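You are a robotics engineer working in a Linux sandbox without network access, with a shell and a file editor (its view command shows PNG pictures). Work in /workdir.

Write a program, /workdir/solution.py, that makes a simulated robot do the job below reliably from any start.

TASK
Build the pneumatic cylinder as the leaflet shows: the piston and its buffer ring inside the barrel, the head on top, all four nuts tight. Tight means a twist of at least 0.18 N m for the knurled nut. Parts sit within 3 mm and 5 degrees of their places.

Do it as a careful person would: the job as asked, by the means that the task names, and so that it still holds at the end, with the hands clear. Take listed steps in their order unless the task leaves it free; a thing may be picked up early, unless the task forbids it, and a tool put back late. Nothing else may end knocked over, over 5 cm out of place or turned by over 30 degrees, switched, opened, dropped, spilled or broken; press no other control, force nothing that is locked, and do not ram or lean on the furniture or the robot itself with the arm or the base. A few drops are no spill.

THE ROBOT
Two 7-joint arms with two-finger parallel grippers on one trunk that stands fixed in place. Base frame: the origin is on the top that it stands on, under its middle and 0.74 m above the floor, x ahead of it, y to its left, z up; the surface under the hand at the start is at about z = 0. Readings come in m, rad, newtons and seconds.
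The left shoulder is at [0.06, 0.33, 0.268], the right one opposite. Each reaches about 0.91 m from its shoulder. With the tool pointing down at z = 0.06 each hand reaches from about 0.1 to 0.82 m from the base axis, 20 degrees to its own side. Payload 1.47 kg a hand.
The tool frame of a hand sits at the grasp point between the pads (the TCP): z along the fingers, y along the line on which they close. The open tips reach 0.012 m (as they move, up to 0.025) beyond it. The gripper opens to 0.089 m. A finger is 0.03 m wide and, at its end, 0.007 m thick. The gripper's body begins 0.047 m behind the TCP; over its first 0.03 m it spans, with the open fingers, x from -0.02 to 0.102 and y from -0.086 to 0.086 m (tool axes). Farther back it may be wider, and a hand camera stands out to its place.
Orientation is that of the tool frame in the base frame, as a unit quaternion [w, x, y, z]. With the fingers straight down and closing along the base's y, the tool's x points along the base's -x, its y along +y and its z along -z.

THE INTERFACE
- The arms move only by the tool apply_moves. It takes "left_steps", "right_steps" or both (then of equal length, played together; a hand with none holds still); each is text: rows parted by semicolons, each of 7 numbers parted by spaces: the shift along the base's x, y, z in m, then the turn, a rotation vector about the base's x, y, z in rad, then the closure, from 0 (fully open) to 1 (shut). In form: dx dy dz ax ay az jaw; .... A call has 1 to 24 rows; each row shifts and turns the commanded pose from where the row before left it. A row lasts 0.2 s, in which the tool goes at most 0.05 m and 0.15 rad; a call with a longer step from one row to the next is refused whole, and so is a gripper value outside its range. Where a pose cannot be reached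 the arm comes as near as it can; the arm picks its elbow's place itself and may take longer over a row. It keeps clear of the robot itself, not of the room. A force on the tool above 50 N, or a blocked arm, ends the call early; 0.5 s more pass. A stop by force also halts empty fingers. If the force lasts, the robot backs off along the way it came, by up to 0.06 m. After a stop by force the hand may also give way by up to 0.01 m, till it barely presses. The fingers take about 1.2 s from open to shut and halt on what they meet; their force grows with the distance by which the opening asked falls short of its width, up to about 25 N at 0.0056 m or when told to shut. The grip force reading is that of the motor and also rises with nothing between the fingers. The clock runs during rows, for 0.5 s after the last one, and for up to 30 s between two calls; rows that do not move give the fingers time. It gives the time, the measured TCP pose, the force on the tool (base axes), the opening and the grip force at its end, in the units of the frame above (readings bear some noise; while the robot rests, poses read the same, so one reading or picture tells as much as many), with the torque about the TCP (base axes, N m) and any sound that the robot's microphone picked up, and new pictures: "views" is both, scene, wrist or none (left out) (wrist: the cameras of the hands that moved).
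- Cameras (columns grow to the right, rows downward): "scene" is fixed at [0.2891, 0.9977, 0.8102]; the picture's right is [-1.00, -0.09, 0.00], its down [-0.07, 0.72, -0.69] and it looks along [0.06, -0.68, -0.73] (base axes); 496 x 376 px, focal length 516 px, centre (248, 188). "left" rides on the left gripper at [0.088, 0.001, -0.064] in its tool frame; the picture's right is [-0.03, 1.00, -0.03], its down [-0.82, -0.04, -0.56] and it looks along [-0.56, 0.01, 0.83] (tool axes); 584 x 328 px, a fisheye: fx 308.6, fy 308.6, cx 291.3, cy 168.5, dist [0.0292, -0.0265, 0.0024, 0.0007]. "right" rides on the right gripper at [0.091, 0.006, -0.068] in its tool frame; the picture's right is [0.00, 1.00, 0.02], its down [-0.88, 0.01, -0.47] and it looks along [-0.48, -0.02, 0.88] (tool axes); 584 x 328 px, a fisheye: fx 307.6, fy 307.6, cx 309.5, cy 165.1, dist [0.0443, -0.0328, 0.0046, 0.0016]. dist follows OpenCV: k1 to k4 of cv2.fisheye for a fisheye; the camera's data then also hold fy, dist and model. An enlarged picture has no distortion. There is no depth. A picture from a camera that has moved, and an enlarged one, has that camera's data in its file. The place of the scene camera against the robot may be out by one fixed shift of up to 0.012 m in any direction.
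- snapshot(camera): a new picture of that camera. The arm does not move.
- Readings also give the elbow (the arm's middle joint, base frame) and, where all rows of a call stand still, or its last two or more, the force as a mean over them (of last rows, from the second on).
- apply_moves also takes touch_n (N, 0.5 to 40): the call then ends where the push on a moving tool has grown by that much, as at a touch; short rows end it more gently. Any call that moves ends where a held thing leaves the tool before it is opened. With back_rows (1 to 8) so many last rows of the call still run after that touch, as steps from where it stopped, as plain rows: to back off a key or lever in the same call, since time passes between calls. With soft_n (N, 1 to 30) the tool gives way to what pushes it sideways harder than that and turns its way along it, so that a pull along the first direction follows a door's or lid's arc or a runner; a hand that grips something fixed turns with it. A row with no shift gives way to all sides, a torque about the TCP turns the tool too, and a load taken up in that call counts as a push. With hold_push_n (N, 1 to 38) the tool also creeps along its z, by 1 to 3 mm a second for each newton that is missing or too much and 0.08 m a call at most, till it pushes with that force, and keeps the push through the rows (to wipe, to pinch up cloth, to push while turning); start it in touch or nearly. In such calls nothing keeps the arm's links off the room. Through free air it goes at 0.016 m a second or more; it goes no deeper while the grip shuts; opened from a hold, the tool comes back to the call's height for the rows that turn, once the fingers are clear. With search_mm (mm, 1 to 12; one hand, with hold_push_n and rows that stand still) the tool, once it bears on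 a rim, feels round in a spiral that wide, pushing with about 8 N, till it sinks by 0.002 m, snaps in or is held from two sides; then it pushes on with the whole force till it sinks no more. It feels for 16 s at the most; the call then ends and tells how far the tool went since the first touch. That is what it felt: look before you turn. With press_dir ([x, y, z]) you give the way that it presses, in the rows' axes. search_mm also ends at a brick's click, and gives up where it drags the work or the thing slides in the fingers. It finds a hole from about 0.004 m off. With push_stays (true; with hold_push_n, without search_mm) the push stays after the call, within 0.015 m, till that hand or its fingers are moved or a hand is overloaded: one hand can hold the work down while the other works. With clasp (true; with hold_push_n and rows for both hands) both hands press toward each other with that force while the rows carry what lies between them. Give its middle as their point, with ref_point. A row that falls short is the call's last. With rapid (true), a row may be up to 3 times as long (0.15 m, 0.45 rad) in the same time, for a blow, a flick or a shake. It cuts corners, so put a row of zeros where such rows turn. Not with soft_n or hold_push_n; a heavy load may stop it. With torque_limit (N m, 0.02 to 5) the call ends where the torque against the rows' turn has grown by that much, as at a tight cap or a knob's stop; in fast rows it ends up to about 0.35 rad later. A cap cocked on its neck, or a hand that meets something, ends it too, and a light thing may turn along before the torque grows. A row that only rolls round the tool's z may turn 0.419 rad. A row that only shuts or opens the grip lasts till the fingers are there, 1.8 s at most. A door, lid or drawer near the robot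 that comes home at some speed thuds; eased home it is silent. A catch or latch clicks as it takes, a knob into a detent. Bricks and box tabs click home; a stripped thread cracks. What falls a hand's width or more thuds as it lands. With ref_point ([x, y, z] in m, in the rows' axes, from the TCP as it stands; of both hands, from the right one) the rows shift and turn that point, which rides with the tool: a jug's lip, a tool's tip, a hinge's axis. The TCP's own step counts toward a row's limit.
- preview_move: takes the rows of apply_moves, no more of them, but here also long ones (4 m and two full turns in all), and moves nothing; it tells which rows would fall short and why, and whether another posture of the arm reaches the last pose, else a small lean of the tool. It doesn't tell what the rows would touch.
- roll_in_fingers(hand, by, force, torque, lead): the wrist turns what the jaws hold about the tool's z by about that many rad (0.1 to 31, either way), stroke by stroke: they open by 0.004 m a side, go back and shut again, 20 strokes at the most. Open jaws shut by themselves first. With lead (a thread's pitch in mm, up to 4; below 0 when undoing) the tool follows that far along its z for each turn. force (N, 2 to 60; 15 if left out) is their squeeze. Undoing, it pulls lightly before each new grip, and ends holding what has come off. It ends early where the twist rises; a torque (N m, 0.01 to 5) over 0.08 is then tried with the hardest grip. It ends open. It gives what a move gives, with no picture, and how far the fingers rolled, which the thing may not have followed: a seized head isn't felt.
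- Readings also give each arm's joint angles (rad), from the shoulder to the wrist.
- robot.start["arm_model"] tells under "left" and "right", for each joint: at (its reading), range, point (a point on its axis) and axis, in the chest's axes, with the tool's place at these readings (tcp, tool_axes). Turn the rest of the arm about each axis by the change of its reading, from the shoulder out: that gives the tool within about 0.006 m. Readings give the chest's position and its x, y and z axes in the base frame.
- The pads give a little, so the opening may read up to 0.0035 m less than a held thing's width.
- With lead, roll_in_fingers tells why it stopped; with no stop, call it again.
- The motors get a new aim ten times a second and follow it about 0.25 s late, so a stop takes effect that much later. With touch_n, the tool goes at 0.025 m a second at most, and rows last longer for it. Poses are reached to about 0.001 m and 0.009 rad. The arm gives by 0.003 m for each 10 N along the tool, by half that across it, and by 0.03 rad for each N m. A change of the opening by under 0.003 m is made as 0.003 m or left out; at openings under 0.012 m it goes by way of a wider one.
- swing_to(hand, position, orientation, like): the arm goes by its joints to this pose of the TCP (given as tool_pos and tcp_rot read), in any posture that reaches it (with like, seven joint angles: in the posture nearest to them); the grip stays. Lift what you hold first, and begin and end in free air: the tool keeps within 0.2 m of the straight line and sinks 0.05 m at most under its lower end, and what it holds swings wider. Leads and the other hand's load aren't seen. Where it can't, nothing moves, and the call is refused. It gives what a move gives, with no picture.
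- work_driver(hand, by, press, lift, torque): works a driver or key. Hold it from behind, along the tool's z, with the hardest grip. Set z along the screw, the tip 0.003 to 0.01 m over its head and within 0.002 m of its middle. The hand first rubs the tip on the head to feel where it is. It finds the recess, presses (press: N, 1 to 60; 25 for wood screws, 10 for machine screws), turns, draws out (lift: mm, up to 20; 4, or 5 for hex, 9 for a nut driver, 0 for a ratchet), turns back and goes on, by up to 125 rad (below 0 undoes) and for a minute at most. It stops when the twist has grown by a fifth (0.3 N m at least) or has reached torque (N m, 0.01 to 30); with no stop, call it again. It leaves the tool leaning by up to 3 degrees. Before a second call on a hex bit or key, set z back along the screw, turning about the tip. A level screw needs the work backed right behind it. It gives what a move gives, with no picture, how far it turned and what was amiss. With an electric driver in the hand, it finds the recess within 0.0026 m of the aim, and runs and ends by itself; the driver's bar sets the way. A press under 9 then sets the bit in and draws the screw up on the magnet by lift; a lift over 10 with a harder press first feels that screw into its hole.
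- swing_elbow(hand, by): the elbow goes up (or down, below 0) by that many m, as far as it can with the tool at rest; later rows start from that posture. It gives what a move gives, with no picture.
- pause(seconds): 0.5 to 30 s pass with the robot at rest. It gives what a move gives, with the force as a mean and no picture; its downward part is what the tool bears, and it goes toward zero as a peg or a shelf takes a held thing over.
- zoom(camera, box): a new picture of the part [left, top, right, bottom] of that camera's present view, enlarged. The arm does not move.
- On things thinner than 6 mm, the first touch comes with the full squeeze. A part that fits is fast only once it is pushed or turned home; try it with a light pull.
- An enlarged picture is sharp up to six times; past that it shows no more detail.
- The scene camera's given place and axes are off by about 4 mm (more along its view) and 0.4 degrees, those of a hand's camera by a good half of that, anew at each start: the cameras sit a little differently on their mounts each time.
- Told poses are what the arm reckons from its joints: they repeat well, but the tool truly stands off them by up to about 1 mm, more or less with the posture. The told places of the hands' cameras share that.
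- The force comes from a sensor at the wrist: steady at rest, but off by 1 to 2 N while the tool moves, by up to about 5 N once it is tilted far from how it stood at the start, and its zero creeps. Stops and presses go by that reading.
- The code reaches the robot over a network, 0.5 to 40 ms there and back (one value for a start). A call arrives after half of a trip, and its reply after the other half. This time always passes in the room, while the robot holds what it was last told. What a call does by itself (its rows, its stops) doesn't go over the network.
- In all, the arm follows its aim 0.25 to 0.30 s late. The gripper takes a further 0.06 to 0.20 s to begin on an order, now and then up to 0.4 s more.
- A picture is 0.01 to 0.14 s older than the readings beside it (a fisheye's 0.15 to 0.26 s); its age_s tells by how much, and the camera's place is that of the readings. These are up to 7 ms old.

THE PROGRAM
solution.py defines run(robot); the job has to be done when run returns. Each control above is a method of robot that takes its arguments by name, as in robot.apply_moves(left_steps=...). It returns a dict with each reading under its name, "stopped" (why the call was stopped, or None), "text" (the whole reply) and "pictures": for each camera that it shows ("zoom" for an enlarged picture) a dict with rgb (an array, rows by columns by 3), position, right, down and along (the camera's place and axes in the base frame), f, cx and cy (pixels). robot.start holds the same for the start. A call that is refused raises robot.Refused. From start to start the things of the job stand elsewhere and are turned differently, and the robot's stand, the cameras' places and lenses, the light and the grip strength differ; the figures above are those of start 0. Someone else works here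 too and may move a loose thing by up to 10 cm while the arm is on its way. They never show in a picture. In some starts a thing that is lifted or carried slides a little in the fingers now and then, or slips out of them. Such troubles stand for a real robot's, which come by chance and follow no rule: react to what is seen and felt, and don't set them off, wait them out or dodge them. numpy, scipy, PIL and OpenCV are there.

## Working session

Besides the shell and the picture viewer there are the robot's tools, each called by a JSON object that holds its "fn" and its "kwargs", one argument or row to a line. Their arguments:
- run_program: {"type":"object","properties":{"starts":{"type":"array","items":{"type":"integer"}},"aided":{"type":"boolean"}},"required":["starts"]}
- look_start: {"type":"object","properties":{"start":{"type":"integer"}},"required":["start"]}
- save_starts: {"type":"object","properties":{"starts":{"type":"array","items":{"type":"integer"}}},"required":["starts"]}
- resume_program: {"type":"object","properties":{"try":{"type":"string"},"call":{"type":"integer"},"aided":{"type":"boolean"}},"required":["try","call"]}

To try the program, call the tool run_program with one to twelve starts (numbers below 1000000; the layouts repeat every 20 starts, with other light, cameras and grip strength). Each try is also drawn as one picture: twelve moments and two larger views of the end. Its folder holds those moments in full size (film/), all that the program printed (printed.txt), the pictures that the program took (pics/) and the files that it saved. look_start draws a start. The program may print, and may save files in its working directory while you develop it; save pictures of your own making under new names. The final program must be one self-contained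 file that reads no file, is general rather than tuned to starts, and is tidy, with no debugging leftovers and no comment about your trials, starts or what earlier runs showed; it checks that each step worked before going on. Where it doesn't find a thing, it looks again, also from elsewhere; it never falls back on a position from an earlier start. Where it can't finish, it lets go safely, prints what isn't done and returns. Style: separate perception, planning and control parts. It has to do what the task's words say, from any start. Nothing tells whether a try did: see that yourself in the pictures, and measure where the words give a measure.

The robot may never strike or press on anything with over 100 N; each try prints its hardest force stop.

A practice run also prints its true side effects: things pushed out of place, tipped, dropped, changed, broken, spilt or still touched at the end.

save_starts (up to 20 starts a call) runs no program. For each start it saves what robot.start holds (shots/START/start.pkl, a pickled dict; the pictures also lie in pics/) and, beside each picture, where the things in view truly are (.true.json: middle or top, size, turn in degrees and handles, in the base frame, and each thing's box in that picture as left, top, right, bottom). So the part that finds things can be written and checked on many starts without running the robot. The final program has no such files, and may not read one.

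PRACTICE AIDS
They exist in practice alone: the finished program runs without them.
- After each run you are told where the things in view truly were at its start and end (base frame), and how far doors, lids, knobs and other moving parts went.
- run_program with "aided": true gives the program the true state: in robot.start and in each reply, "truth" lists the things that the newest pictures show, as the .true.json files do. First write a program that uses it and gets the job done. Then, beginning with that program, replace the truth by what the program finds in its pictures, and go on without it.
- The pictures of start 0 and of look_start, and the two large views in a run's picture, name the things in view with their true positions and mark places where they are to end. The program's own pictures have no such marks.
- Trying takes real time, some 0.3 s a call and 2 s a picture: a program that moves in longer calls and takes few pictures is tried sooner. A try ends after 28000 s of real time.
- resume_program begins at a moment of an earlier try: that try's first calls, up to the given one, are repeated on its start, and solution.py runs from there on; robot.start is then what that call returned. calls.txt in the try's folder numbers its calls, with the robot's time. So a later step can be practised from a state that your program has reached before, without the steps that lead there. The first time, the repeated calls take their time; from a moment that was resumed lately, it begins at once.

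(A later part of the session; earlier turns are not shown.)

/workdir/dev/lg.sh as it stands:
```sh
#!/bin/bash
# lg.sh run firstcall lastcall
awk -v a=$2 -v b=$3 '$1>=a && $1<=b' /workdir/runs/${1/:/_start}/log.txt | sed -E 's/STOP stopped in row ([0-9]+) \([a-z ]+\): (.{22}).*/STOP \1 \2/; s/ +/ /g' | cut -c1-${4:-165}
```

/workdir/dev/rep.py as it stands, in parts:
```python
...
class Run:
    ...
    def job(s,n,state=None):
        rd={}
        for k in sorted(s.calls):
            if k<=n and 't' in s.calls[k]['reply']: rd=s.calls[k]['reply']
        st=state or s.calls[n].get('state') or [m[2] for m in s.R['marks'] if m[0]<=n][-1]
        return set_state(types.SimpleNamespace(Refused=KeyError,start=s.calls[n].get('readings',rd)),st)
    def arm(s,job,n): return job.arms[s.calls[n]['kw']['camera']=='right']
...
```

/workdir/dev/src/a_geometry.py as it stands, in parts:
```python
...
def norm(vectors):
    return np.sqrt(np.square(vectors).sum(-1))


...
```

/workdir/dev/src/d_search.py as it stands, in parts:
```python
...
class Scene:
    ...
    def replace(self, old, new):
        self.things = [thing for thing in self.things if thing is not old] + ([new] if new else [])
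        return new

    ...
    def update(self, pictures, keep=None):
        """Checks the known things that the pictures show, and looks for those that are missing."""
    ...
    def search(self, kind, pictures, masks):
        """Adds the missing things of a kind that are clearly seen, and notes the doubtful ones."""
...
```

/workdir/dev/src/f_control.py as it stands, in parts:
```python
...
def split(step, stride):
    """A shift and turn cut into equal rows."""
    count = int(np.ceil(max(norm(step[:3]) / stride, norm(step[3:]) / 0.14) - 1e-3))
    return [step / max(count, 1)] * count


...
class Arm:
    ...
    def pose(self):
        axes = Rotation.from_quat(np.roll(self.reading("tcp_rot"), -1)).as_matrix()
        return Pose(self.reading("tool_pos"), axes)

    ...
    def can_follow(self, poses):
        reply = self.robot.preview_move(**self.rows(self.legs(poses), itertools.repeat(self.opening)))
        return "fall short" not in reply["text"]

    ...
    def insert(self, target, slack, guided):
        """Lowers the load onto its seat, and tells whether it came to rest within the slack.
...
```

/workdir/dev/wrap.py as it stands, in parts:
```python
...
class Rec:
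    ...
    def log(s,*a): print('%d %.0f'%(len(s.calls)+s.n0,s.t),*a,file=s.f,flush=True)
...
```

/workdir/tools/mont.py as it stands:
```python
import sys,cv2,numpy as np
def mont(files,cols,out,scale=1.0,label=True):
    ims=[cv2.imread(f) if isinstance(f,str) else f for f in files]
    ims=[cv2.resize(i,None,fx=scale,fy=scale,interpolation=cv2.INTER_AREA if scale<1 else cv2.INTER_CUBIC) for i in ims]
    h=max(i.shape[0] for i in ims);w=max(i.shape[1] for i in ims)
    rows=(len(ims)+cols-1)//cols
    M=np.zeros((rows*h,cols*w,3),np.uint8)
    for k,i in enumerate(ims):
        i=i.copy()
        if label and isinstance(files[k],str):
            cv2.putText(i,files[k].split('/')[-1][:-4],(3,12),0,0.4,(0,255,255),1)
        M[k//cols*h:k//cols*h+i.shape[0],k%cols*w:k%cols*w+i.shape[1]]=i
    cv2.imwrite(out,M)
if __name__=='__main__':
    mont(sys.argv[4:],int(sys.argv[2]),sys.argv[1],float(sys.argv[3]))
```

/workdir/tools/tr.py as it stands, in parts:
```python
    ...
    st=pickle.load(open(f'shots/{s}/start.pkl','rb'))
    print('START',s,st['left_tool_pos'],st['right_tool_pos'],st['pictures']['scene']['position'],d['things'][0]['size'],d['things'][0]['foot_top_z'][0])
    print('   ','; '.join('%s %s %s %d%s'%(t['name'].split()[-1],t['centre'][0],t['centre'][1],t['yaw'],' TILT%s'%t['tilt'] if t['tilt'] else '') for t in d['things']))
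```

```bash
cd /workdir && cat dev/src/c_vision.py
```

```text
# ======================================================================================
# Perception
# ======================================================================================

# Brightness and two colour differences; colour counts for more, as shading doesn't change it.
FEATURES = np.array([[1 / 3, 1 / 3, 1 / 3], [1.2, 0, -1.2], [-0.75, 1.5, -0.75]], np.float32)
TINTS = ("blue", "red", "brass", "dark", "bright", "glass")


def ramp(values, zero, one):
    return np.clip((values - zero) / (one - zero), 0, 1)


def chroma(colour):
    """Logarithms of red over green and of blue over green."""
    red, green, blue = np.moveaxis(np.log(colour + 0.05), -1, 0)
    return red - green, blue - green


def tints(colour):
    """How well colours, relative to the bench's, fit each of the TINTS."""
    red, blue = chroma(colour)
    light = colour.mean(-1)
    grey = ramp(np.hypot(red, blue), 0.35, 0.2)
    return np.stack([
        ramp(blue - red, 0.25, 0.55),
        ramp(red + 0.5 * np.minimum(blue, 0), 0.3, 0.55),
        ramp(-blue, 0.17, 0.35) * ramp(red, 0.0, 0.06) * ramp(red, 0.7, 0.5),
        ramp(light, 0.7, 0.5) * grey,
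        ramp(light, 1.1, 1.4) * grey * 0.7,
        ramp(-red, 0.015, 0.05) * ramp(-red, 0.25, 0.15) * ramp(abs(blue + 0.02), 0.1, 0.05)
        * ramp(light, 0.45, 0.6)], -1).astype(np.float32)


def render(eye, rays, solids):
    """Depth and expected colour along rays; the colour is NaN where the paint isn't known."""
    depth, colour = np.full(len(rays), np.inf), np.ones((len(rays), 3))
    for solid in sorted(solids, key=lambda solid: solid.paint is GLASS):
        offset = solid.pose.p - eye
        clear = offset @ offset - solid.half @ solid.half
        aimed = np.flatnonzero(rays @ offset > (np.sqrt(clear) if clear > 0 else -np.inf))
        if not len(aimed):
            continue
        index, reach, facing = solid.hit(eye, rays[aimed])
        front = reach < depth[aimed[index]]
        index, reach, facing = aimed[index[front]], reach[front], facing[front, None]
        shade = np.nan
        if solid.paint is not None:
            lit, dim = solid.paint
            shade = dim + np.where(facing > 0, lit - dim, -0.5 * dim) * facing ** 2
        if solid.paint is GLASS:
            colour[index] += GLASS_COVER * (np.maximum(shade, dim) - colour[index])
        else:
            depth[index], colour[index] = reach, shade
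    return depth, colour


def sample(image, pixels):
    """Interpolated values of an image at a 2D array of pixel positions; zero outside."""
    values = cv2.remap(image, (pixels - 0.5).astype(np.float32), None, cv2.INTER_LINEAR)
    return values.reshape(pixels.shape[:2] + image.shape[2:])


class Camera:
    """A pinhole or fisheye camera whose pose has the axes right, down and along."""

    def __init__(self, data, pose):
        self.pose, self.focal = pose, data["f"]
        self.middle = np.array([data["cx"], data["cy"]])
        self.size = np.array(data["rgb"].shape[1::-1])
        self.distortion = data.get("dist")

    def bend(self, angle):
        if self.distortion is None:
            return np.tan(np.minimum(angle, 1.5))
        return angle * np.polyval([*self.distortion[::-1], 1], np.minimum(angle, 1.5) ** 2)

    def project(self, points):
        local = self.pose.local(points)
        angle = np.arctan2(norm(local[..., :2]), local[..., 2])
        return self.middle + self.focal * unit(local[..., :2]) * self.bend(angle)[..., None]

    def rays(self, pixels):
        offset = (pixels - self.middle) / self.focal
        table = np.linspace(0, 1.4, 300)
        angle = np.interp(norm(offset), self.bend(table), table)[..., None]
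        return np.concatenate([unit(offset) * np.sin(angle), np.cos(angle)], -1) @ self.pose.R.T

    def frames(self, points, border=3):
        pixels = self.project(points)
        return ((pixels > border) & (pixels < self.size - border)).all(-1)


def told_pose(data):
    left, _, right = np.linalg.svd(np.stack([data["right"], data["down"], data["along"]], 1))
    return Pose(data["position"], left @ right)


class Picture(Camera):
    """A picture, with the solids of the robot that may stand in its way."""

    def __init__(self, data, pose, robot_solids):
        super().__init__(data, pose)
        self.rgb, self.robot_solids = data["rgb"], robot_solids
        self.blurred = {}

    def open_share(self, solids, stride=4):
        """An image that is 1 where none of the solids, nor the robot, is in view, else 0."""
        columns, rows = self.size // stride
        pixels = (np.stack(np.meshgrid(np.arange(columns), np.arange(rows)), -1) + 0.5) * stride
        depth, _ = render(self.pose.p, self.rays(pixels).reshape(-1, 3), solids + self.robot_solids)
        free = cv2.erode(np.isinf(depth).reshape(rows, columns).astype(np.float32), None)
        return cv2.resize(free, tuple(map(int, self.size)))

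    @cached_property
    def colour(self):
        """The picture divided by the colour of the bench, which is its commonest grey."""
        rgb = cv2.GaussianBlur(self.rgb.astype(np.float32), (0, 0), 0.8)
        logs = np.log(rgb[::5, ::5][self.open_share([], 8)[::5, ::5] > 0.5] + 1)
        greys = logs[(np.ptp(logs, axis=1) < 0.42) & (logs.mean(1) > 4.0)]
        if len(greys) < 50:
            return rgb / 130
        spread = np.column_stack([greys.mean(1) / 0.25, np.diff(greys, axis=1) / 0.03])
        trials = spread[::len(spread) // 50]
        near = norm(spread - trials[:, None]) < 1
        coolness = 0.03 * trials[:, 1:].sum(1)
        return rgb / np.exp(greys[near[np.argmax(near.sum(1) * np.exp(10 * coolness))]].mean(0))

    @cached_property
    def tints(self):
        return tints(cv2.GaussianBlur(self.colour, (0, 0), 0.8))

    @cached_property
    def bare(self):
        """Where the picture shows the bench itself."""
        return ramp(np.hypot(*chroma(self.colour)), 0.08, 0.04) * ramp(self.colour.mean(-1), 0.4, 0.55)

    def features(self, blur):
        if blur not in self.blurred:
            image = self.colour @ FEATURES.T
            self.blurred[blur] = cv2.GaussianBlur(image, (0, 0), blur) if blur else image
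        return self.blurred[blur]


class EdgeMatch:
    """The visible edges of some solids, each matched to the nearest fitting step in a picture."""

    def __init__(self, picture, solids, others, reach):
        eye = picture.pose.p
        extent = max(norm(solid.half) for solid in solids)
        outlines = [solid.outline(eye, extent / 18) for solid in solids if solid.paint is not None]
        points, tangents = (np.concatenate(column) for column in zip(*outlines))
        across = unit(np.cross(points - eye, tangents)) * 0.15 * MM
        depth, colour = render(eye, unit(np.concatenate([points + across, points - across]) - eye),
                               solids + others + picture.robot_solids)
        steps = np.subtract(*np.split(colour, 2)) @ FEATURES.T
        keep = ((np.maximum(*np.split(depth, 2)) > norm(points - eye) - MM)
                & (norm(np.nan_to_num(steps)) > 0.08) & picture.frames(points))
        self.eye, self.points = eye, points[keep]
        self.pixel = norm(solids[0].pose.p - eye) / picture.focal
        self.worth = np.minimum(norm(steps[keep]) / 0.4, 1)
        self.normals, self.strength = np.zeros((0, 3)), np.zeros(0)
        if keep.any():
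            pixels, self.strength = self.search(picture, tangents[keep], across[keep], steps[keep],
                                                max(reach / self.pixel, 2.5))
            self.normals = unit(np.cross(picture.rays(pixels), tangents[keep]))

    def search(self, picture, tangents, across, steps, reach):
        pixels = picture.project(self.points)
        along = unit(picture.project(self.points + 0.1 * MM * tangents) - pixels)
        normal = along[:, ::-1] * (1, -1)
        normal *= np.sign(((picture.project(self.points + across) - pixels) * normal).sum(1))[:, None]
        pitch = max(reach / 10, 0.5)
        half = int(reach / pitch) + 1
        offsets = np.arange(-half - 3, half + 4) * pitch
        line = pixels[:, None] + normal[:, None] * offsets[:, None]
        image = picture.features(int(pitch))
        profile = sum(sample(image, line + along[:, None] * k * (pitch + 1)) for k in (-1, 0, 1)) / 3
        profile = (profile * (steps / np.square(steps).sum(1)[:, None])[:, None]).sum(2)
        rise = (profile[:, 6:] + profile[:, 5:-1] - profile[:, 1:-5] - profile[:, :-6]) / 2
        before, here, after, offsets = rise[:, :-2], rise[:, 1:-1], rise[:, 2:], offsets[4:-4]
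        strength = ramp(here, 0.08, 0.4) * ramp(here, 5, 3) * (here >= before) * (here > after)
        best = np.arange(len(pixels)), np.argmax(
            strength * np.sqrt(np.clip(here, 0, 1)) * np.exp(-0.5 * (offsets / reach) ** 2), 1)
        shift = (after - before)[best] / np.maximum(2 * (2 * here - before - after)[best], 1e-6)
        found = offsets[best[1]] + pitch * np.clip(shift, -0.5, 0.5)
        return pixels + normal * found[:, None], strength[best]

    @property
    def misses(self):
        return ((self.points - self.eye) * self.normals).sum(1)

    @property
    def support(self):
        return self.worth @ (self.strength * ramp(abs(self.misses) / (0.3 * MM + self.pixel), 1.6, 0.8))


def freedom(shift, turn=(0, 0, 0), grow=0.0, axes=None):
    """The expected size of a fit's shifts and turns along the axes, and of its growth."""
    matrix = np.diag([*shift, *turn, grow])
    if axes is not None:
        matrix[:3], matrix[3:6] = axes @ matrix[:3], axes @ matrix[3:6]
    return matrix


def align(shape, pose, scale, pivot, pictures, others, play, reaches):
    """Fits a shape to the edges in the pictures.

    Gives its pose, its scale and the share of its edges that the pictures bear out.
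    """
    total = np.zeros(7)
    for reach in reaches:
        solids = [solid.placed(pose, scale) for solid in shape]
        matches = [EdgeMatch(picture, solids, others, reach) for picture in pictures]
        points, normals, misses, weights, noise = (np.concatenate(column) for column in zip(*[
            (match.points, match.normals, match.misses, match.strength * match.worth,
             np.full(len(match.points), max(reach / 5, 0.4 * match.pixel))) for match in matches]))
        slopes = np.column_stack([normals, np.cross(points - pivot, normals),
                                  ((points - pose.p) * normals).sum(1)]) @ play
        change = np.zeros(7)
        for _ in range(6):
            trust = 0.3 * weights / (noise ** 2 + (misses + slopes @ change) ** 2)
            change = -np.linalg.solve(slopes.T * trust @ slopes + np.eye(7),
                                      slopes.T @ (trust * misses) + total)
        total, move = total + change, play @ change
        pose = pose.turned(rotation(move[3:6]), pivot).shifted(move[:3])
        scale, pivot = scale * (1 + move[6]), pivot + move[:3]
    worth = sum(match.worth.sum() for match in matches)
    return pose, scale, sum(match.support for match in matches) / (worth + 5)


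def refine(thing, pictures, others, play, reach=0.004, pivot=None):
    """The thing fitted to the pictures from a close guess, and how good the fit is."""
    pose, scale, quality = align(thing.shape, thing.pose, thing.scale,
                                 thing.centre if pivot is None else pivot, pictures, others, play,
                                 [*np.geomspace(reach, 0.8 * MM, 4), 0.8 * MM])
    return thing.at(pose, scale), quality
```

```bash
cd /workdir/dev && bash lg.sh 029:9 117 131 175; echo; bash lg.sh 029:9 165 172 175; echo; bash lg.sh 029:9 256 263 175
```

```text
118 186 mv r 24 d 28.3 332.8 30.0 -> 303.9 -93.8 106.5 h0.647 p-0.002 j7 0.02 F 0.1 0.0 0.2 T 0.01 g 49.9 
119 191 mv r 19 d -103.6 194.4 91.6 -> 199.9 100.9 198.7 h2.390 p0.001 j7 -1.15 F 0.2 0.2 -0.3 T 0.01 g 49.9 
119 191 approach the base: right cost 0.18 pitch 0.00
120 191 locate_held barrel slid [-3.8 -0.5 0.3] turn [ 0. -1.1 1.7] q 0.49
121 191 confirm base[198.9 101.2 -8.8 y-132.8 t0.0] moved -0.6 0.5 -0.2 score 0.78
122 192 mv r 1 d -2.4 2.3 -8.2 -> 197.6 102.6 190.3 h2.399 p0.018 j7 -1.16 F 0.2 0.2 -0.3 T 0.0 g 49.9 
123 193 mv r 1 d 0.0 0.0 0.0 -> 198.3 103.1 190.6 h2.399 p0.028 j7 -1.17 F 0.1 0.0 -0.2 T 0.0 g 49.9 
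124 193 mv r 1 d -0.8 0.0 0.0 -> 197.0 102.6 190.1 h2.399 p0.018 j7 -1.16 F 0.4 0.1 0.0 T 0.01 g 49.9 
125 198 mv r 24 d 0.0 0.0 -105.1 touch_n=4 -> 197.0 103.5 106.0 h2.399 p0.018 j7 -1.08 F 0.1 0.0 -0.1 T 0.0 g 49.9 STOP 20 the force on the tool 
126 215 mv r 1 d 0.0 0.0 0.0 hold_push_n=8 search_mm=4 -> 197.3 107.9 99.8 h2.379 p0.025 j7 -1.06 F -3.8 -2.1 9.6 T -0.06 g 49.6 NOTE the right tool went since the first touch
127 216 mv r 12 d 0.0 0.0 -21.4 touch_n=4 -> 197.9 107.3 99.2 h2.379 p0.019 j7 -1.05 F 0.0 0.2 -0.1 T -0.01 g 49.6 STOP 2 the force on the tool 
128 233 mv r 1 d 0.0 0.0 0.0 hold_push_n=8 search_mm=4 -> 193.5 108.4 95.6 h2.377 p0.020 j7 -1.03 F 0.4 -2.2 9.6 T 0.03 g 49.6 NOTE the right tool went since the first touch: 
129 234 mv r 11 d 0.0 0.0 -17.2 touch_n=4 -> 193.3 108.0 95.6 h2.377 p0.021 j7 -1.03 F 1.1 0.1 0.9 T 0.0 g 49.6 STOP 2 the force on the tool 
130 251 mv r 1 d 0.0 0.0 0.0 hold_push_n=8 search_mm=4 -> 194.5 110.8 92.8 h2.370 p0.023 j7 -1.02 F -3.4 0.1 5.0 T -0.02 g 49.6 NOTE the right tool went since the first touch:
131 252 mv r 10 d 0.0 0.0 -14.4 touch_n=4 -> 195.3 110.3 92.2 h2.370 p0.025 j7 -1.02 F 0.0 0.1 0.7 T 0.01 g 49.6 STOP 2 the force on the tool 

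165 335 locate_held piston slid [-0.3 -1. 0.5] turn [ 0.3 -0.2 0. ] q 0.71
166 335 confirm base[191.9 115.8 -8.4 y43.0 t0.0] moved -0.1 0.7 1.1 score 0.82
167 336 mv r 1 d 0.0 0.0 -6.2 -> 191.5 114.5 224.5 h0.747 p0.008 j7 0.50 F 0.0 0.1 -1.7 T 0.0 g 12.5 
168 337 mv r 1 d 0.9 0.0 0.0 -> 192.5 115.2 224.6 h0.747 p0.008 j7 0.50 F -0.2 0.2 -2.0 T 0.01 g 12.5 
169 342 mv r 24 d 0.0 0.0 -100.7 touch_n=4 -> 192.8 114.9 124.4 h0.747 p0.009 j7 0.77 F -0.1 0.1 -1.9 T 0.0 g 12.5 
170 344 mv r 5 d 0.0 0.0 -5.6 touch_n=4 -> 192.5 114.9 123.3 h0.747 p0.009 j7 0.77 F 0.0 0.0 -1.8 T 0.0 g 12.5 STOP 4 the force on the tool 
171 346 mv r 9 d 0.0 0.0 -9.9 touch_n=28 -> 192.9 116.5 119.0 h0.747 p0.008 j7 0.78 F -0.9 -2.6 10.8 T 0.0 g 12.5 
171 346 MISHAP the piston did not go down onto its seat
171 346 > recover
172 348 mv r 6 d 0.0 0.0 111.7 -> 193.3 114.9 225.1 h0.747 p0.003 j7 0.50 F 0.4 0.1 -2.1 T 0.0 g 12.5 

256 466 confirm base[192.1 115.6 -8.7 y43.0 t0.0] moved 0.1 0.2 0.2 score 0.85
257 467 mv r 1 d 0.7 1.5 -8.1 -> 193.8 156.1 180.6 h0.754 p0.000 j7 0.74 F -0.1 0.0 0.7 T 0.0 g 26.4 
258 469 mv r 17 d 0.0 0.0 -48.4 touch_n=4 -> 194.4 156.6 146.2 h0.754 p0.000 j7 0.78 F 0.1 0.5 1.5 T -0.01 g 26.1 STOP 9 the force on the tool 
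259 471 mv r 4 d 0.0 0.0 0.0 torque_limit=0.12 -> 194.5 155.5 146.3 h-0.860 p-0.002 j7 2.29 F 0.2 0.0 0.8 T 0.0 g 26.1 
260 472 mv r 2 d 0.0 0.0 1.1 -> 194.4 155.3 147.3 h-0.858 p-0.003 j7 2.29 F -0.3 0.2 0.2 T 0.0 g 26.1 
261 473 mv r 2 d 0.0 0.0 1.1 -> 194.3 155.6 148.2 h-0.858 p-0.003 j7 2.29 F -0.1 0.2 0.3 T 0.0 g 26.1 
262 474 mv r 2 d 0.0 0.0 1.1 -> 194.1 155.5 149.0 h-0.858 p-0.003 j7 2.29 F -0.2 0.1 0.4 T 0.0 g 26.1 
263 475 mv r 2 d 0.0 0.0 1.1 -> 194.2 155.7 150.1 h-0.858 p-0.003 j7 2.29 F -0.1 0.4 0.4 T -0.01 g 26.1 
263 475 MISHAP the nut did not catch the thread
263 475 > recover
```

View /workdir/runs/029_start9/film.png

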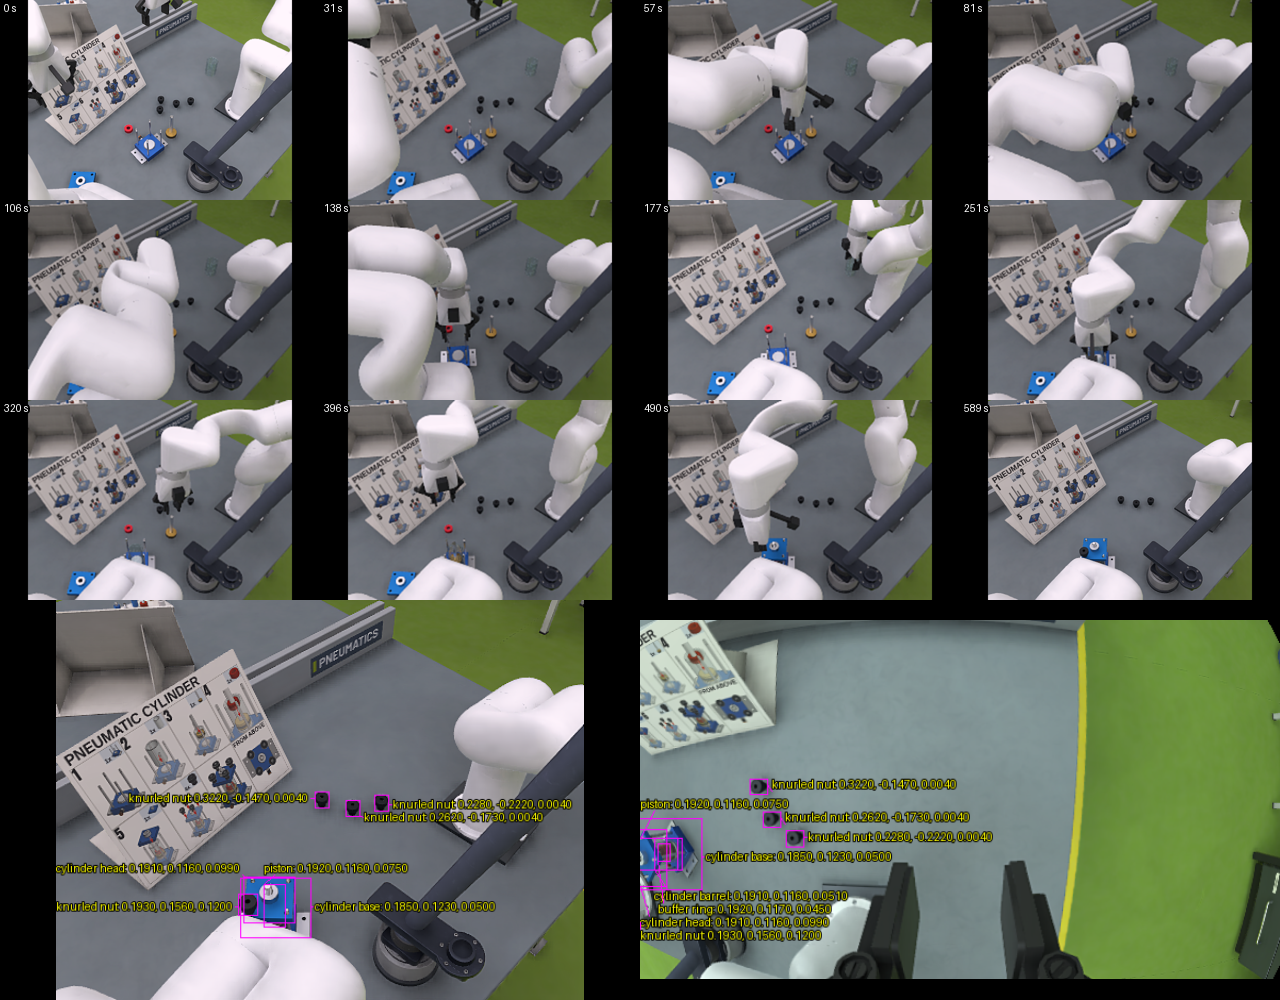

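```bash
cd /workdir/dev && export OMP_NUM_THREADS=1; cat > /tmp/q2.py <<'E'
import sys; sys.path.insert(0,'/workdir/dev')
from rep import *
r=Run('029:9')
import collections
cn=collections.Counter()
for n,c in sorted(r.calls.items()):
    if c['name']=='preview_move' and 'fall short' in c['reply']['text']:
        if n<253 or n in(316,317,352): print(n,c['reply']['text'][:330].replace('\n',' '))
for n in (116,117,118,119,124,125,126,128,130,132,134,135,136):
    c=r.calls[n]['reply']
    if 'truth' not in c or 'right_tool_pos' not in c: continue
    b=[t for t in c['truth'] if 'barrel' in t['name']]
    if b: print(n,np.round((np.array(b[0]['centre'])-c['right_tool_pos'])*1000),b[0].get('size'))
E
python /tmp/q2.py; bash lg.sh 029:9 313 315 175
```

```text
317 right hand would fall short: row 1, 2, 3, 4, 5, 6, 7, 8, 9, 10, 11, 12, 13, 14, 15, 16 (row 1: the arm would meet the other arm; short by 0.25 m and 0.0 rad; another posture of the arm reaches the last pose)
352 right hand would fall short: row 1 (row 1: the arm would meet the other arm; short by 0.028 m and 0.0 rad; another posture of the arm reaches the last pose)
116 [  0.   1. -34.] [0.05, 0.05, 0.073]
118 [  9.   7. -48.] [0.05, 0.05, 0.073]
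119 [ -9.   8. -49.] [0.05, 0.05, 0.073]
124 [ -9.   8. -49.] [0.05, 0.05, 0.073]
125 [ -9.   8. -48.] [0.05, 0.05, 0.073]
126 [ -6.   5. -45.] [0.05, 0.05, 0.073]
128 [ -6.   6. -41.] [0.05, 0.05, 0.073]
130 [ -7.   6. -39.] [0.05, 0.05, 0.073]
132 [ -7.   6. -36.] [0.05, 0.05, 0.073]
134 [ -7.   7. -32.] [0.05, 0.05, 0.073]
135 [ -7.   7. -32.] [0.05, 0.05, 0.073]
136 [ -4.  -1. -35.] [0.05, 0.05, 0.073]
313 559 mv r 2 d 0.0 0.0 1.1 -> 192.5 155.5 145.1 h2.659 p0.003 j7 -1.75 F 0.1 0.1 0.8 T -0.03 g 26.1 
313 559 MISHAP the nut did not catch the thread
313 559 > recover
314 560 mv r 3 d 0.0 0.0 43.1 -> 192.5 155.5 145.1 h2.659 p0.003 j7 -1.75 F 0.2 0.3 0.9 T -0.02 g 26.1 REACH
```

```bash
cd /workdir/dev && cat heldall.py; cat load.py; ls ../runs | tr '\n' ' '; grep -h locate_held ../runs/02[0-9]_*/log.txt | awk '{print}' | sed -E 's/ +/ /g' | python3 -c "
import sys,re
n=0
for l in sys.stdin:
    m=re.search(r'locate_held (\w+) slid \[(.*?)\] turn \[(.*?)\] q (\S+)',l);n+=1
    s=[float(x) for x in m[2].split()];t=[float(x) for x in m[3].split()];q=float(m[4])
    if max(map(abs,s))>1.8 or max(map(abs,t))>1.5 or q<0.55: print(m[1],s,t,q)
print(n)"
```

```text
from rep import *
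import re
for d in sorted(sum([glob.glob('/workdir/runs/%s_start*'%a) for a in sys.argv[2:]],[])):
    r=Run(d.split('/')[-1])
    for l in open(d+'/log.txt'):
        if 'locate_held' in l and re.search(sys.argv[1],l):
            n=int(l.split()[0]);j=r.job(n);arm=r.arm(j,n);p=r.pic(n);H=arm.held
            h,q=locate_held(H,arm.pose,arm.pose(arm.grasp.point),p,j.scene.surroundings())
            q0=refine(H,[p],j.scene.surroundings(),freedom((.0004,)*3,(.004,)*3),.001,arm.pose(arm.grasp.point))[1]
            T=[t for t in r.calls[n]['reply'].get('truth',[]) if h.kind in t['name']]
            t=min(T,key=lambda t:norm(np.array(t['centre'])-H.centre)) if T else None
            print(d[-11:],n,h.kind,'slid',np.round((h.centre-H.centre)@arm.pose.R*1e3,1),'turn',np.round(np.degrees(rotation_vector(h.pose.R@H.pose.R.T)@arm.pose.R),1),'q %.2f q0 %.2f'%(q,q0),'| true',t and np.round((np.array(t['centre'])-H.centre)@arm.pose.R*1e3,1),t and t['tilt'])
import sys,glob,pickle,time,types
sys.path.insert(0,'/workdir/tools')
from mont import mont
for _f in sorted(glob.glob('/workdir/dev/src/*.py')): exec(compile(open(_f).read(),_f,'exec'),globals())
np.set_printoptions(precision=3,suppress=True,linewidth=170)
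def truth(r):
    T={}
    for t in r['truth']: T.setdefault(t['name'].split()[-1],[]).append(t)
    return T
def mkpic(p,corr=None):
    tool=Pose(p['tp'],p['tR']);pose=told_pose(p)
    if corr is not None: pose=pose@corr
    rs=[s.placed(tool) for s in finger_solids(p['gap'])]+TRUNK
    for h,(tp,tR,q) in p.get('both',{}).items():
        rs+=link_solids(h,Pose(tp,tR))
        if h!=p['hand']: rs+=[s.placed(Pose(tp,tR)) for s in hand_solids(.089)]
    q=Picture(p,pose,rs);q.tool=tool;q.gap=p['gap'];return q
def draw(pic,solids,others=[],k=1,reach=.001,im=None):
    if im is None: im=cv2.resize(np.ascontiguousarray(pic.rgb[...,::-1]),None,fx=k,fy=k,interpolation=cv2.INTER_CUBIC)
    m=EdgeMatch(pic,solids,others,reach)
    good=m.strength*ramp(abs(m.misses)/(.3*MM+m.pixel),1.6,.8)
    for (u,v),g in zip(pic.project(m.points)*k-.5,good): cv2.circle(im,(int(u*16),int(v*16)),14,(0,255,0) if g>.5 else (0,0,255),-1,cv2.LINE_AA,4)
    return im
def survey_pics(f):
    P=pickle.load(open(f,'rb'));pics=[]
    for h in SIDES:
        fp=[mkpic(P[k]) for k in P if k.startswith(h+'finger') and not k.endswith('s1')]
        for p in fp: p.robot_solids=[];p.pose=p.tool.inverse()@p.pose
        m,q=mounting(fp[0].pose,fp,fp[0].gap)
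        pics+=[mkpic(P[h+str(k)],fp[0].pose.inverse()@m) for k in range(3)]
    name=f.split('start')[1].split('/')[0]
    return name,pics,truth({'truth':pickle.load(open('/workdir/dev/layouts.pkl','rb'))[int(name)%20]})
SURVEY_FILES=sorted(glob.glob('/workdir/runs/01[24]_start*/pics.pkl'))
002_start6 003_start0 005_start0 006_start0 007_start0 008_start0 009_start0 010_start0 011_start0 012_start1 012_start6 012_start7 012_start9 013_start0 014_start100 014_start101 014_start104 014_start105 014_start108 014_start109 014_start111 014_start112 014_start114 014_start116 014_start117 014_start118 015_start0 015_start18 016_start4 016_start9 017_start9 018_start0 018_start1 018_start2 018_start3 018_start4 018_start5 019_start1 019_start10 019_start2 019_start6 019_start7 019_start8 020_start2 021_start8 022_start1 022_start11 022_start12 022_start13 022_start14 022_start15 022_start2 022_start8 023_start1 023_start11 023_start12 023_start13 023_start2 023_start8 024_start13 025_start13 026_start0 026_start10 026_start14 026_start16 026_start3 026_start5 026_start6 026_start7 027_start0 027_start10 027_start3 027_start5 027_start6 027_start7 028_start11 028_start12 028_start15 028_start17 028_start4 028_start9 029_start11 029_start12 029_start17 029_start4 029_start6 029_start7 029_start8 029_start9 030_start12 031_start12 032_start12 base [0.9, -0.0, 0.8] [0.0, -1.9, 0.3] 0.86
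base [9.8, -0.1, -0.1] [0.0, 3.5, -0.5] 0.81
base [0.0, 0.7, 1.4] [-0.2, -2.3, -0.3] 0.84
base [-7.7, -0.2, -0.7] [-0.0, -1.8, -0.2] 0.61
base [-8.4, -0.1, 0.6] [-0.0, -3.6, -0.0] 0.68
nut [-0.8, 1.8, 0.5] [-0.3, 7.0, 7.0] 0.9
barrel [-0.0, -0.3, 0.0] [-0.0, -0.0, -0.0] 0.53
base [0.0, -0.1, 1.3] [-0.1, -2.3, 0.2] 0.87
base [-9.0, -0.5, -0.9] [0.1, -2.6, 0.2] 0.61
base [-9.8, 0.4, 1.5] [-0.2, -4.4, -0.1] 0.67
base [3.4, -0.8, 0.5] [0.4, 0.1, -0.4] 0.82
base [6.5, -0.3, 0.6] [-0.0, 1.7, 0.6] 0.82
barrel [-0.6, -0.1, -0.1] [-0.0, 0.1, -0.0] 0.4
base [1.2, -0.1, 1.1] [0.1, -1.6, -0.0] 0.79
barrel [-1.3, -0.1, -0.1] [0.0, -1.0, 0.1] 0.46
piston [0.5, 0.5, 0.2] [-0.2, 0.1, 0.0] 0.1
piston [-0.1, 0.2, -0.1] [-0.0, 0.0, 0.0] 0.14
piston [0.8, 0.6, 0.2] [-0.1, 0.2, 0.0] 0.14
piston [0.2, 0.3, 0.1] [-0.0, 0.1, 0.0] 0.14
base [-3.7, -0.1, 2.4] [0.1, -0.3, 0.2] 0.68
base [-1.2, -0.1, 0.9] [0.1, -2.7, 0.1] 0.87
barrel [-0.4, 0.2, 5.8] [-0.0, -0.7, 0.5] 0.69
barrel [-1.3, 0.2, 3.7] [-0.1, -0.7, -1.0] 0.7
base [0.4, 0.5, 0.6] [-0.2, -2.4, -0.6] 0.84
head [0.0, -0.1, 7.0] [0.1, 0.2, -0.3] 0.87
ring [3.3, 0.0, -5.2] [-0.1, -3.2, 0.3] 0.68
base [-3.1, 0.5, 0.9] [-0.1, -0.1, 0.0] 0.62
piston [0.5, -0.7, 16.1] [0.1, 0.2, -2.8] 0.66
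head [-0.3, -0.4, 2.2] [0.1, 0.1, -0.1] 0.88
base [-3.8, 0.6, 1.0] [-0.1, -4.4, -0.7] 0.83
nut [-6.5, 0.2, -0.9] [-0.0, -16.6, -1.0] 0.74
base [-5.2, 0.3, 0.2] [-0.2, -1.3, -0.5] 0.62
barrel [-0.2, 0.1, 2.2] [-0.1, -0.2, -0.1] 0.76
base [5.5, 0.4, 1.2] [-0.2, 1.7, -0.2] 0.83
base [-6.5, -0.1, 1.1] [0.0, -1.8, 0.6] 0.72
nut [-1.4, 0.3, 2.9] [-0.0, 0.3, -0.1] 0.79
nut [-2.5, -0.5, -9.0] [-0.1, 1.7, 2.7] 0.82
base [-5.5, 0.0, 0.3] [0.0, -1.9, 0.6] 0.52
base [-2.7, -0.6, 0.3] [0.2, -0.4, -0.0] 0.64
base [-5.1, -0.1, 1.1] [-0.0, -0.6, -0.0] 0.69
base [-8.1, -0.1, 0.3] [-0.0, -3.0, -0.1] 0.68
base [0.1, 0.5, 1.2] [-0.2, -2.1, -0.3] 0.83
base [-0.7, 0.0, 1.5] [0.0, 2.0, -0.1] 0.8
barrel [-3.8, -0.5, 0.3] [0.0, -1.1, 1.7] 0.49
piston [-1.9, 0.9, -3.6] [-0.1, -1.1, -3.4] 0.75
nut [-4.4, 0.1, -0.5] [-0.2, -9.1, -1.4] 0.85
235
```

```bash
cd /workdir/dev && export OMP_NUM_THREADS=1; cat > /tmp/q3.py <<'E'
import sys; sys.path.insert(0,'/workdir/dev')
from rep import *
out=[]
for d in sorted(glob.glob('/workdir/runs/02[2-9]_start*')):
    try: r=Run(d.split('/')[-1])
    except Exception as e: continue
    for l in open(d+'/log.txt'):
        if 'locate_held' in l and 'base' not in l:
            n=int(l.split()[0])
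            try:
                j=r.job(n);arm=r.arm(j,n);H=arm.held
            except Exception as e: print(d[-11:],repr(e)[:50]);break
            T=[t for t in r.calls[n]['reply'].get('truth',[]) if H.kind in t['name']]
            if not T: continue
            t=min(T,key=lambda t:norm(np.array(t['centre'])-H.centre));off=(np.array(t['centre'])-H.centre)@arm.pose.R*1e3
            q=float(l.split()[-1])
            if abs(off).max()>2.5 or q<.55: print(d[-11:].strip('/'),n,H.kind,off.round(0),t.get('tilt'),' '.join(l.split()[4:]));out.append((d.split('/')[-1],n))
pickle.dump(out,open('/tmp/slides.pkl','wb'))
E
python /tmp/q3.py
```

```text
023_start12 48 barrel [-1. -0.  2.] 0 slid [-0. -0.3 0. ] turn [-0. -0. -0.] q 0.53
027_start10 99 barrel [-1.  0.  0.] 90 slid [-0.6 -0.1 -0.1] turn [-0. 0.1 -0. ] q 0.40
027_start3 92 barrel [-1. -0.  0.] 90 slid [-1.3 -0.1 -0.1] turn [ 0. -1. 0.1] q 0.46
027_start3 165 piston [-36.   0. -42.] 98 slid [0.5 0.5 0.2] turn [-0.2 0.1 0. ] q 0.10
027_start3 172 piston [-36.   1. -41.] 98 slid [-0.1 0.2 -0.1] turn [-0. 0. 0.] q 0.14
027_start3 182 piston [-36.   0. -42.] 98 slid [0.8 0.6 0.2] turn [-0.1 0.2 0. ] q 0.14
027_start3 192 piston [-36.   1. -41.] 98 slid [0.2 0.3 0.1] turn [-0. 0.1 0. ] q 0.14
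028_start11 68 barrel [-0.  0.  6.] 0 slid [-0.4 0.2 5.8] turn [-0. -0.7 0.5] q 0.69
028_start11 81 barrel [-1. -0.  4.] 1 slid [-1.3 0.2 3.7] turn [-0.1 -0.7 -1. ] q 0.70
028_start15 143 head [-0. -0.  7.] 0 slid [ 0. -0.1 7. ] turn [ 0.1 0.2 -0.3] q 0.87
028_start4 92 piston [ 0.  0. 16.] 0 slid [ 0.5 -0.7 16.1] turn [ 0.1 0.2 -2.8] q 0.66
029_start11 70 barrel [-0.  0.  3.] 0 slid [-0.2 0.1 2.2] turn [-0.1 -0.2 -0.1] q 0.76
029_start17 377 nut [ -1.  -0. -10.] 1 slid [-2.5 -0.5 -9. ] turn [-0.1 1.7 2.7] q 0.82
029_start9 120 barrel [12. -0. 15.] 0 slid [-3.8 -0.5 0.3] turn [ 0. -1.1 1.7] q 0.49
029_start9 177 piston [-1.  1. -6.] 1 slid [-1.9 0.9 -3.6] turn [-0.1 -1.1 -3.4] q 0.75
```

```bash
cd /workdir/dev && export OMP_NUM_THREADS=1; cat > /tmp/q4.py <<'E'
import sys,glob,pickle,numpy as np
for d in sorted(glob.glob('/workdir/runs/0[12][0-9]_start*/rec.pkl')):
    try:
        sys.path.insert(0,'/workdir/dev');R=pickle.load(open(d,'rb'))
    except Exception as e: continue
    last={}
    for i,c in enumerate(R['calls']):
        rp=c['reply'];T=rp.get('truth')
        if not T or 't' not in rp: continue
        cur={}
        for t in T: cur.setdefault(t['name'].split()[-1],[]).append(np.array(t['centre']))
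        for k,v in cur.items():
            if k in last and len(v)==len(last[k]):
                for p in v:
                    q=min(last[k],key=lambda q:np.linalg.norm(p-q))
                    if np.linalg.norm(p-q)>.012:
                        q=max(last[k],key=lambda q:min(np.linalg.norm(p-q) for p in v))
                        if abs(p[2]-q[2])<.0015 and min(np.linalg.norm((p-rp[h+'_tool_pos'])) for h in('left','right'))>.075 and p[2]<.062 and not(k in('nut','ring','head') and p[2]>.02): print(d.split('/')[-2],i+1+R.get('first',0),'t=%.0f'%rp['t'],k,(q*1e3).round(),((p-q)*1e3).round())
        last.update(cur)
E
python /tmp/q4.py
```

```text
019_start6 249 t=413 base [275. 207.  54.] [-26. -56.   0.]
019_start6 249 t=413 barrel [266. 212.  56.] [-15. -51.   0.]
019_start8 61 t=115 barrel [190. -61.  27.] [ 3. 53.  0.]
022_start15 57 t=102 barrel [318.  91.  30.] [  5. -64.   0.]
022_start15 59 t=104 barrel [323.  27.  30.] [  2. -18.   0.]
023_start12 151 t=269 base [362. 220.  54.] [-57.   5.   0.]
023_start12 151 t=269 barrel [371. 224.  55.] [-67.  -9.   0.]
023_start13 186 t=306 base [ 271. -155.   55.] [-13.  -2.   0.]
023_start2 57 t=96 barrel [417. 339.  27.] [14. 60.  0.]
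023_start2 59 t=97 barrel [431. 399.  27.] [ 5. 24.  0.]
027_start0 67 t=122 barrel [266. 229.  23.] [ 9. 98.  0.]
027_start3 65 t=114 nut [312. 113.  10.] [-11. -15.   0.]
027_start3 66 t=116 nut [301.  98.  10.] [ 2. 12. -1.]
027_start3 161 t=272 base [211.  -7.  54.] [-14.  -6.   0.]
027_start5 81 t=141 piston [326.  94.   7.] [ 68. 148.   0.]
027_start5 82 t=142 piston [394. 242.   7.] [-35.  29.   0.]
028_start11 182 t=284 ring [313. 100.  14.] [38.  6.  0.]
028_start17 92 t=166 ring [427. 282.   3.] [ 36. -47.   0.]
029_start6 197 t=351 nut [ 198. -180.    7.] [-41. -55.   0.]
```

```bash
cd /workdir/dev && cat ed.py; cat wrap.py; cat state.py; cat build.py; cat m2.py m5.py
```

```text
def sub(f,a,b,n=1):
    f='/workdir/dev/src/'+[x for x in __import__('os').listdir('/workdir/dev/src') if x.startswith(f)][0] if len(f)==1 else f
    s=open(f).read();assert s.count(a)==n,(f,a[:60],s.count(a));open(f,'w').write(s.replace(a,b))
import pickle,traceback,time,builtins
np.set_printoptions(precision=3,suppress=True,linewidth=200)
class Rec:
    def __init__(s,robot):
        s.r=robot;s.start=robot.start;s.Refused=robot.Refused;s.calls=[];s.job=None;s.t=robot.start.get('t',0);s.f=open('log.txt','w');s.marks=[];s.n0=FIRST
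    def log(s,*a): print('%d %.0f'%(len(s.calls)+s.n0,s.t),*a,file=s.f,flush=True)
    def __getattr__(s,name):
        def call(**kw):
            r=getattr(s.r,name)(**kw);s.t=r.get('t',s.t)
            e=dict(name=name,kw=kw,reply={k:v for k,v in r.items() if k!='pictures'},pics={k:{a:b for a,b in p.items() if a!='rgb'} for k,p in r.get('pictures',{}).items()})
            if e['pics'] and s.job: e['state']=get_state(s.job);e['readings']={k:v for k,v in s.job.arms[0].readings.items() if k not in('pictures','truth','text')}
            s.calls.append(e)
            if name=='apply_moves':
                h='left' if 'left_steps' in kw else 'right';rows=np.array([list(map(float,x.split())) for x in kw[h+'_steps'].split(';')]);P=Pose(r[h+'_tool_pos'],Rotation.from_quat(np.roll(r[h+'_tcp_rot'],-1)).as_matrix())
                s.log('   mv',h[0],len(rows),'d %.1f %.1f %.1f'%tuple(rows[:,:3].sum(0)*1e3),*['%s=%s'%kv for kv in kw.items() if 'steps' not in kv[0]],'-> %.1f %.1f %.1f h%.3f p%.3f'%(*(P.p*1e3),wrap(heading_of(P)),pitch_of(P)),'j7 %.2f'%r[h+'_joint angles'][6],'F',*r[h+'_contact_force'],'T',r[h+'_torque'][2],'g %.1f'%(r[h+'_finger_gap']*1e3),'STOP '+r['stopped'][:110] if r['stopped'] else '','REACH' if 'out of reach' in r['text'] else '',*['NOTE '+l[:150] for l in r['text'].split('\n') if not l.startswith(('left','right','chest','t:','stopped'))])
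            elif name=='preview_move' and 'short' in r['text']: s.log('   PREVIEW',r['text'][:230])
            return r
        return call
def _trace(rec):
    G=globals();depth=[0]
    def wrapf(owner,name,fmt,quiet=False):
        f=G[name] if owner is None else getattr(owner,name)
        def g(*a,**k):
            depth[0]+=quiet
            try: r=f(*a,**k)
            finally: depth[0]-=quiet
            if not depth[0]:
                m=fmt(a,r)
                if m: rec.log('  '+name,m)
            return r
        G.__setitem__(name,g) if owner is None else setattr(owner,name,g)
    def d(a,b): return 'moved %.1f %.1f %.1f'%tuple((b.pose.p-a.pose.p)*1e3)
    wrapf(None,'confirm',lambda a,r:'%s %s score %.2f'%(tstr(r[0]),d(a[0],r[0]),r[1]))
    wrapf(None,'recognise',lambda a,r:'%s score %.2f'%(tstr(r[0]),r[1]),True)
    wrapf(None,'locate_held',lambda a,r:'%s slid %s turn %s q %.2f'%(a[0].kind,np.round((r[0].pose.p-a[0].pose.p)@a[1].R*1e3,1),np.round(np.degrees(rotation_vector(r[0].pose.R@a[0].pose.R.T)@a[1].R),1),r[1]))
    wrapf(None,'seat_gap',lambda a,r:'%s %.1f'%(a[1][0],r*1e3))
    wrapf(None,'find_perched',lambda a,r:'%s score %.2f'%(tstr(r[0]),r[1]),True)
    wrapf(Arm,'swing_to',lambda a,r:'SWING %s %s'%(a[0].pose.p,a[0].readings['text'][-200:]))
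    wrapf(None,'mounting',lambda a,r:'q %.2f'%r[1])
    wrapf(Scene,'recheck',lambda a,r:'GONE '+tstr(a[1]) if r is None else 'CHANGED %s %s'%(tstr(r),d(a[1],r)) if norm(r.pose.p-a[1].pose.p)>.004 else '',True)
    wrapf(Scene,'gauge',lambda a,r:'%s bench %.1f scale %.4f %s'%(r,a[0].bench*1e3,a[0].scale,tstr(a[0].base)))
    wrapf(Job,'approach',lambda a,r:'%s: %s cost %.2f pitch %.2f'%(a[2],r.arm.hand,r.cost,pitch_of(r.pose)))
    def enter(name):
        f=getattr(Job,name)
        def g(self,*a,**k):
            rec.log('>',name,*[x for x in a if isinstance(x,(str,float))],*[SEATS.index(x) for x in a if isinstance(x,tuple) and x in SEATS]);rec.marks.append((len(rec.calls)+rec.n0,name,get_state(self)))
            try: return f(self,*a,**k)
            except Mishap as m:
                if not hasattr(m,'seen'): m.seen=1;rec.log('MISHAP',m)
                raise
        setattr(Job,name,g)
    for n in TRACED:
        if hasattr(Job,n): enter(n)
    init=Job.__init__
    def i2(self,robot): init(self,robot);rec.job=self
    Job.__init__=i2
TRACED='gauge station_base fit finish tighten survey set_down grip_nut recover inspect leave'.split()
_run=run
def run(robot):
    rec=Rec(robot);_trace(rec);t0=time.time()
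    try: main(rec)
    except Exception: print(traceback.format_exc()[-420:])
    finally:
        rec.log('END cpu %.0f real %.0f'%(time.process_time(),time.time()-t0))
        pickle.dump(dict(calls=rec.calls,marks=rec.marks,first=FIRST,truth0=robot.start.get('truth')),open('rec.pkl','wb'))
def main(rec): _run(rec)
def _p(p): return (p.p.tolist(),p.R.tolist())
def _P(p): return Pose(p[0],np.array(p[1]))
def _t(t): return t and (t.kind,_p(t.pose),float(t.scale),[SEATS.index(s) for s in t.fitted])
def _T(t): return t and Thing(t[0],_P(t[1]),t[2],tuple(SEATS[k] for k in t[3]))
def get_state(job):
    S=job.scene
    return dict(bench=float(S.bench),scale=float(S.scale),sized=S.sized,leaflet=_t(S.leaflet),things=[_t(t) for t in S.things],fitted=[SEATS.index(s) for s in S.fitted],in_hand=S.in_hand,loose=[SEATS.index(s) for s in job.loose],
      arms=[dict(opening=float(a.opening),load=_t(a.load),grasp=a.grasp and (float(a.grasp.width),a.grasp.point.tolist()),way_out=a.way_out and [w.tolist() for w in a.way_out],told=_p(a.told_mount),err=_p(a.mount_error),
        lens={k:(np.array(v).tolist()) for k,v in a.lens.items() if k!='rgb'}) for a in job.arms])
def set_state(robot,st):
    start=dict(robot.start);start['pictures']={h:dict(a['lens'],rgb=np.zeros((328,584,3))) for h,a in zip(SIDES,st['arms'])}
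    robot.start=start;job=Job(robot);S=job.scene
    S.bench,S.scale,S.sized,S.in_hand=st['bench'],st['scale'],st['sized'],st['in_hand'];S.leaflet=_T(st['leaflet']);S.things=[_T(t) for t in st['things']];S.fitted=tuple(SEATS[k] for k in st['fitted']);job.loose=[SEATS[k] for k in st['loose']]
    for a,s in zip(job.arms,st['arms']):
        a.opening=s['opening'];a.load=_T(s['load']);a.grasp=s['grasp'] and Grasp(None,None,s['grasp'][0],None,np.array(s['grasp'][1]),0,0);a.way_out=s['way_out'] and tuple(map(np.array,s['way_out']));a.told_mount=_P(s['told']);a.mount_error=_P(s['err'])
    return job
def tstr(t): return '%s[%.1f %.1f %.1f y%.1f t%.1f]'%(t.kind,*(t.pose.p*1e3),np.degrees(bearing(t.pose.R[:,0])),np.degrees(t.tilt)) if t else 'None'
"""build.py final | dev [main.py] [run call]"""
import sys,glob,pickle
src=''.join(open(f).read() for f in sorted(glob.glob('/workdir/dev/src/*.py')))
if sys.argv[1]!='final':
    src+='\n'+open('/workdir/dev/state.py').read()+'FIRST=%d\n'%(int(sys.argv[4]) if len(sys.argv)>4 else 0)+open('/workdir/dev/wrap.py').read()
    if len(sys.argv)>4:
        R=pickle.load(open('/workdir/runs/%s/rec.pkl'%sys.argv[3],'rb'));n=int(sys.argv[4])
        st=[m[2] for m in R['marks'] if m[0]==n] or [R['calls'][n-1-R['first']]['state']]
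        src+='STATE=%r\n'%st[0]
    if len(sys.argv)>2: src+=open(sys.argv[2]).read()
open('/workdir/solution.py','w').write(src);compile(src,'s','exec');print(src.count('\n'),'lines')
import symtable,builtins
top=symtable.symtable(src,'s','exec');known={s.get_name() for s in top.get_symbols() if s.is_assigned() or s.is_imported() or s.is_namespace()}|set(dir(builtins))
used=set()
def walk(t):
    for s in t.get_symbols():
        if s.is_referenced() and (s.is_global() or t is top):
            used.add(s.get_name())
            if s.get_name() not in known: print('UNDEFINED',s.get_name(),'in',t.get_name())
    for c in t.get_children(): walk(c)
walk(top)
if sys.argv[1]=='final': print('unused:',known-used-set(dir(builtins)))
PATIENCE=3
PATIENCE=6
def main(rec):
    build=Job.build
    def b(self):
        build(self);print('built at %.0f s'%rec.t)
        out=[]
        def undo(arm,start,sweep,opening):
            arm.set_opening(opening);arm.play(rolls(-1.2,ROLL));h=heading_of(arm.pose)
            turn=[STILL]+rolls(1.0,.03);arm.play(turn[:24],[0]*24,torque_limit=.18)
            out.append('%s %.2f'%('held' if 'torque' in (arm.readings['stopped'] or '') else 'TURNED',wrap(heading_of(arm.pose)-h)));return True
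        Arm.tighten=undo;self.loose=list(NUT_SEATS)
        while self.loose: self.tighten()
        print('undo',out)
    Job.build=b
    _run(rec)
```

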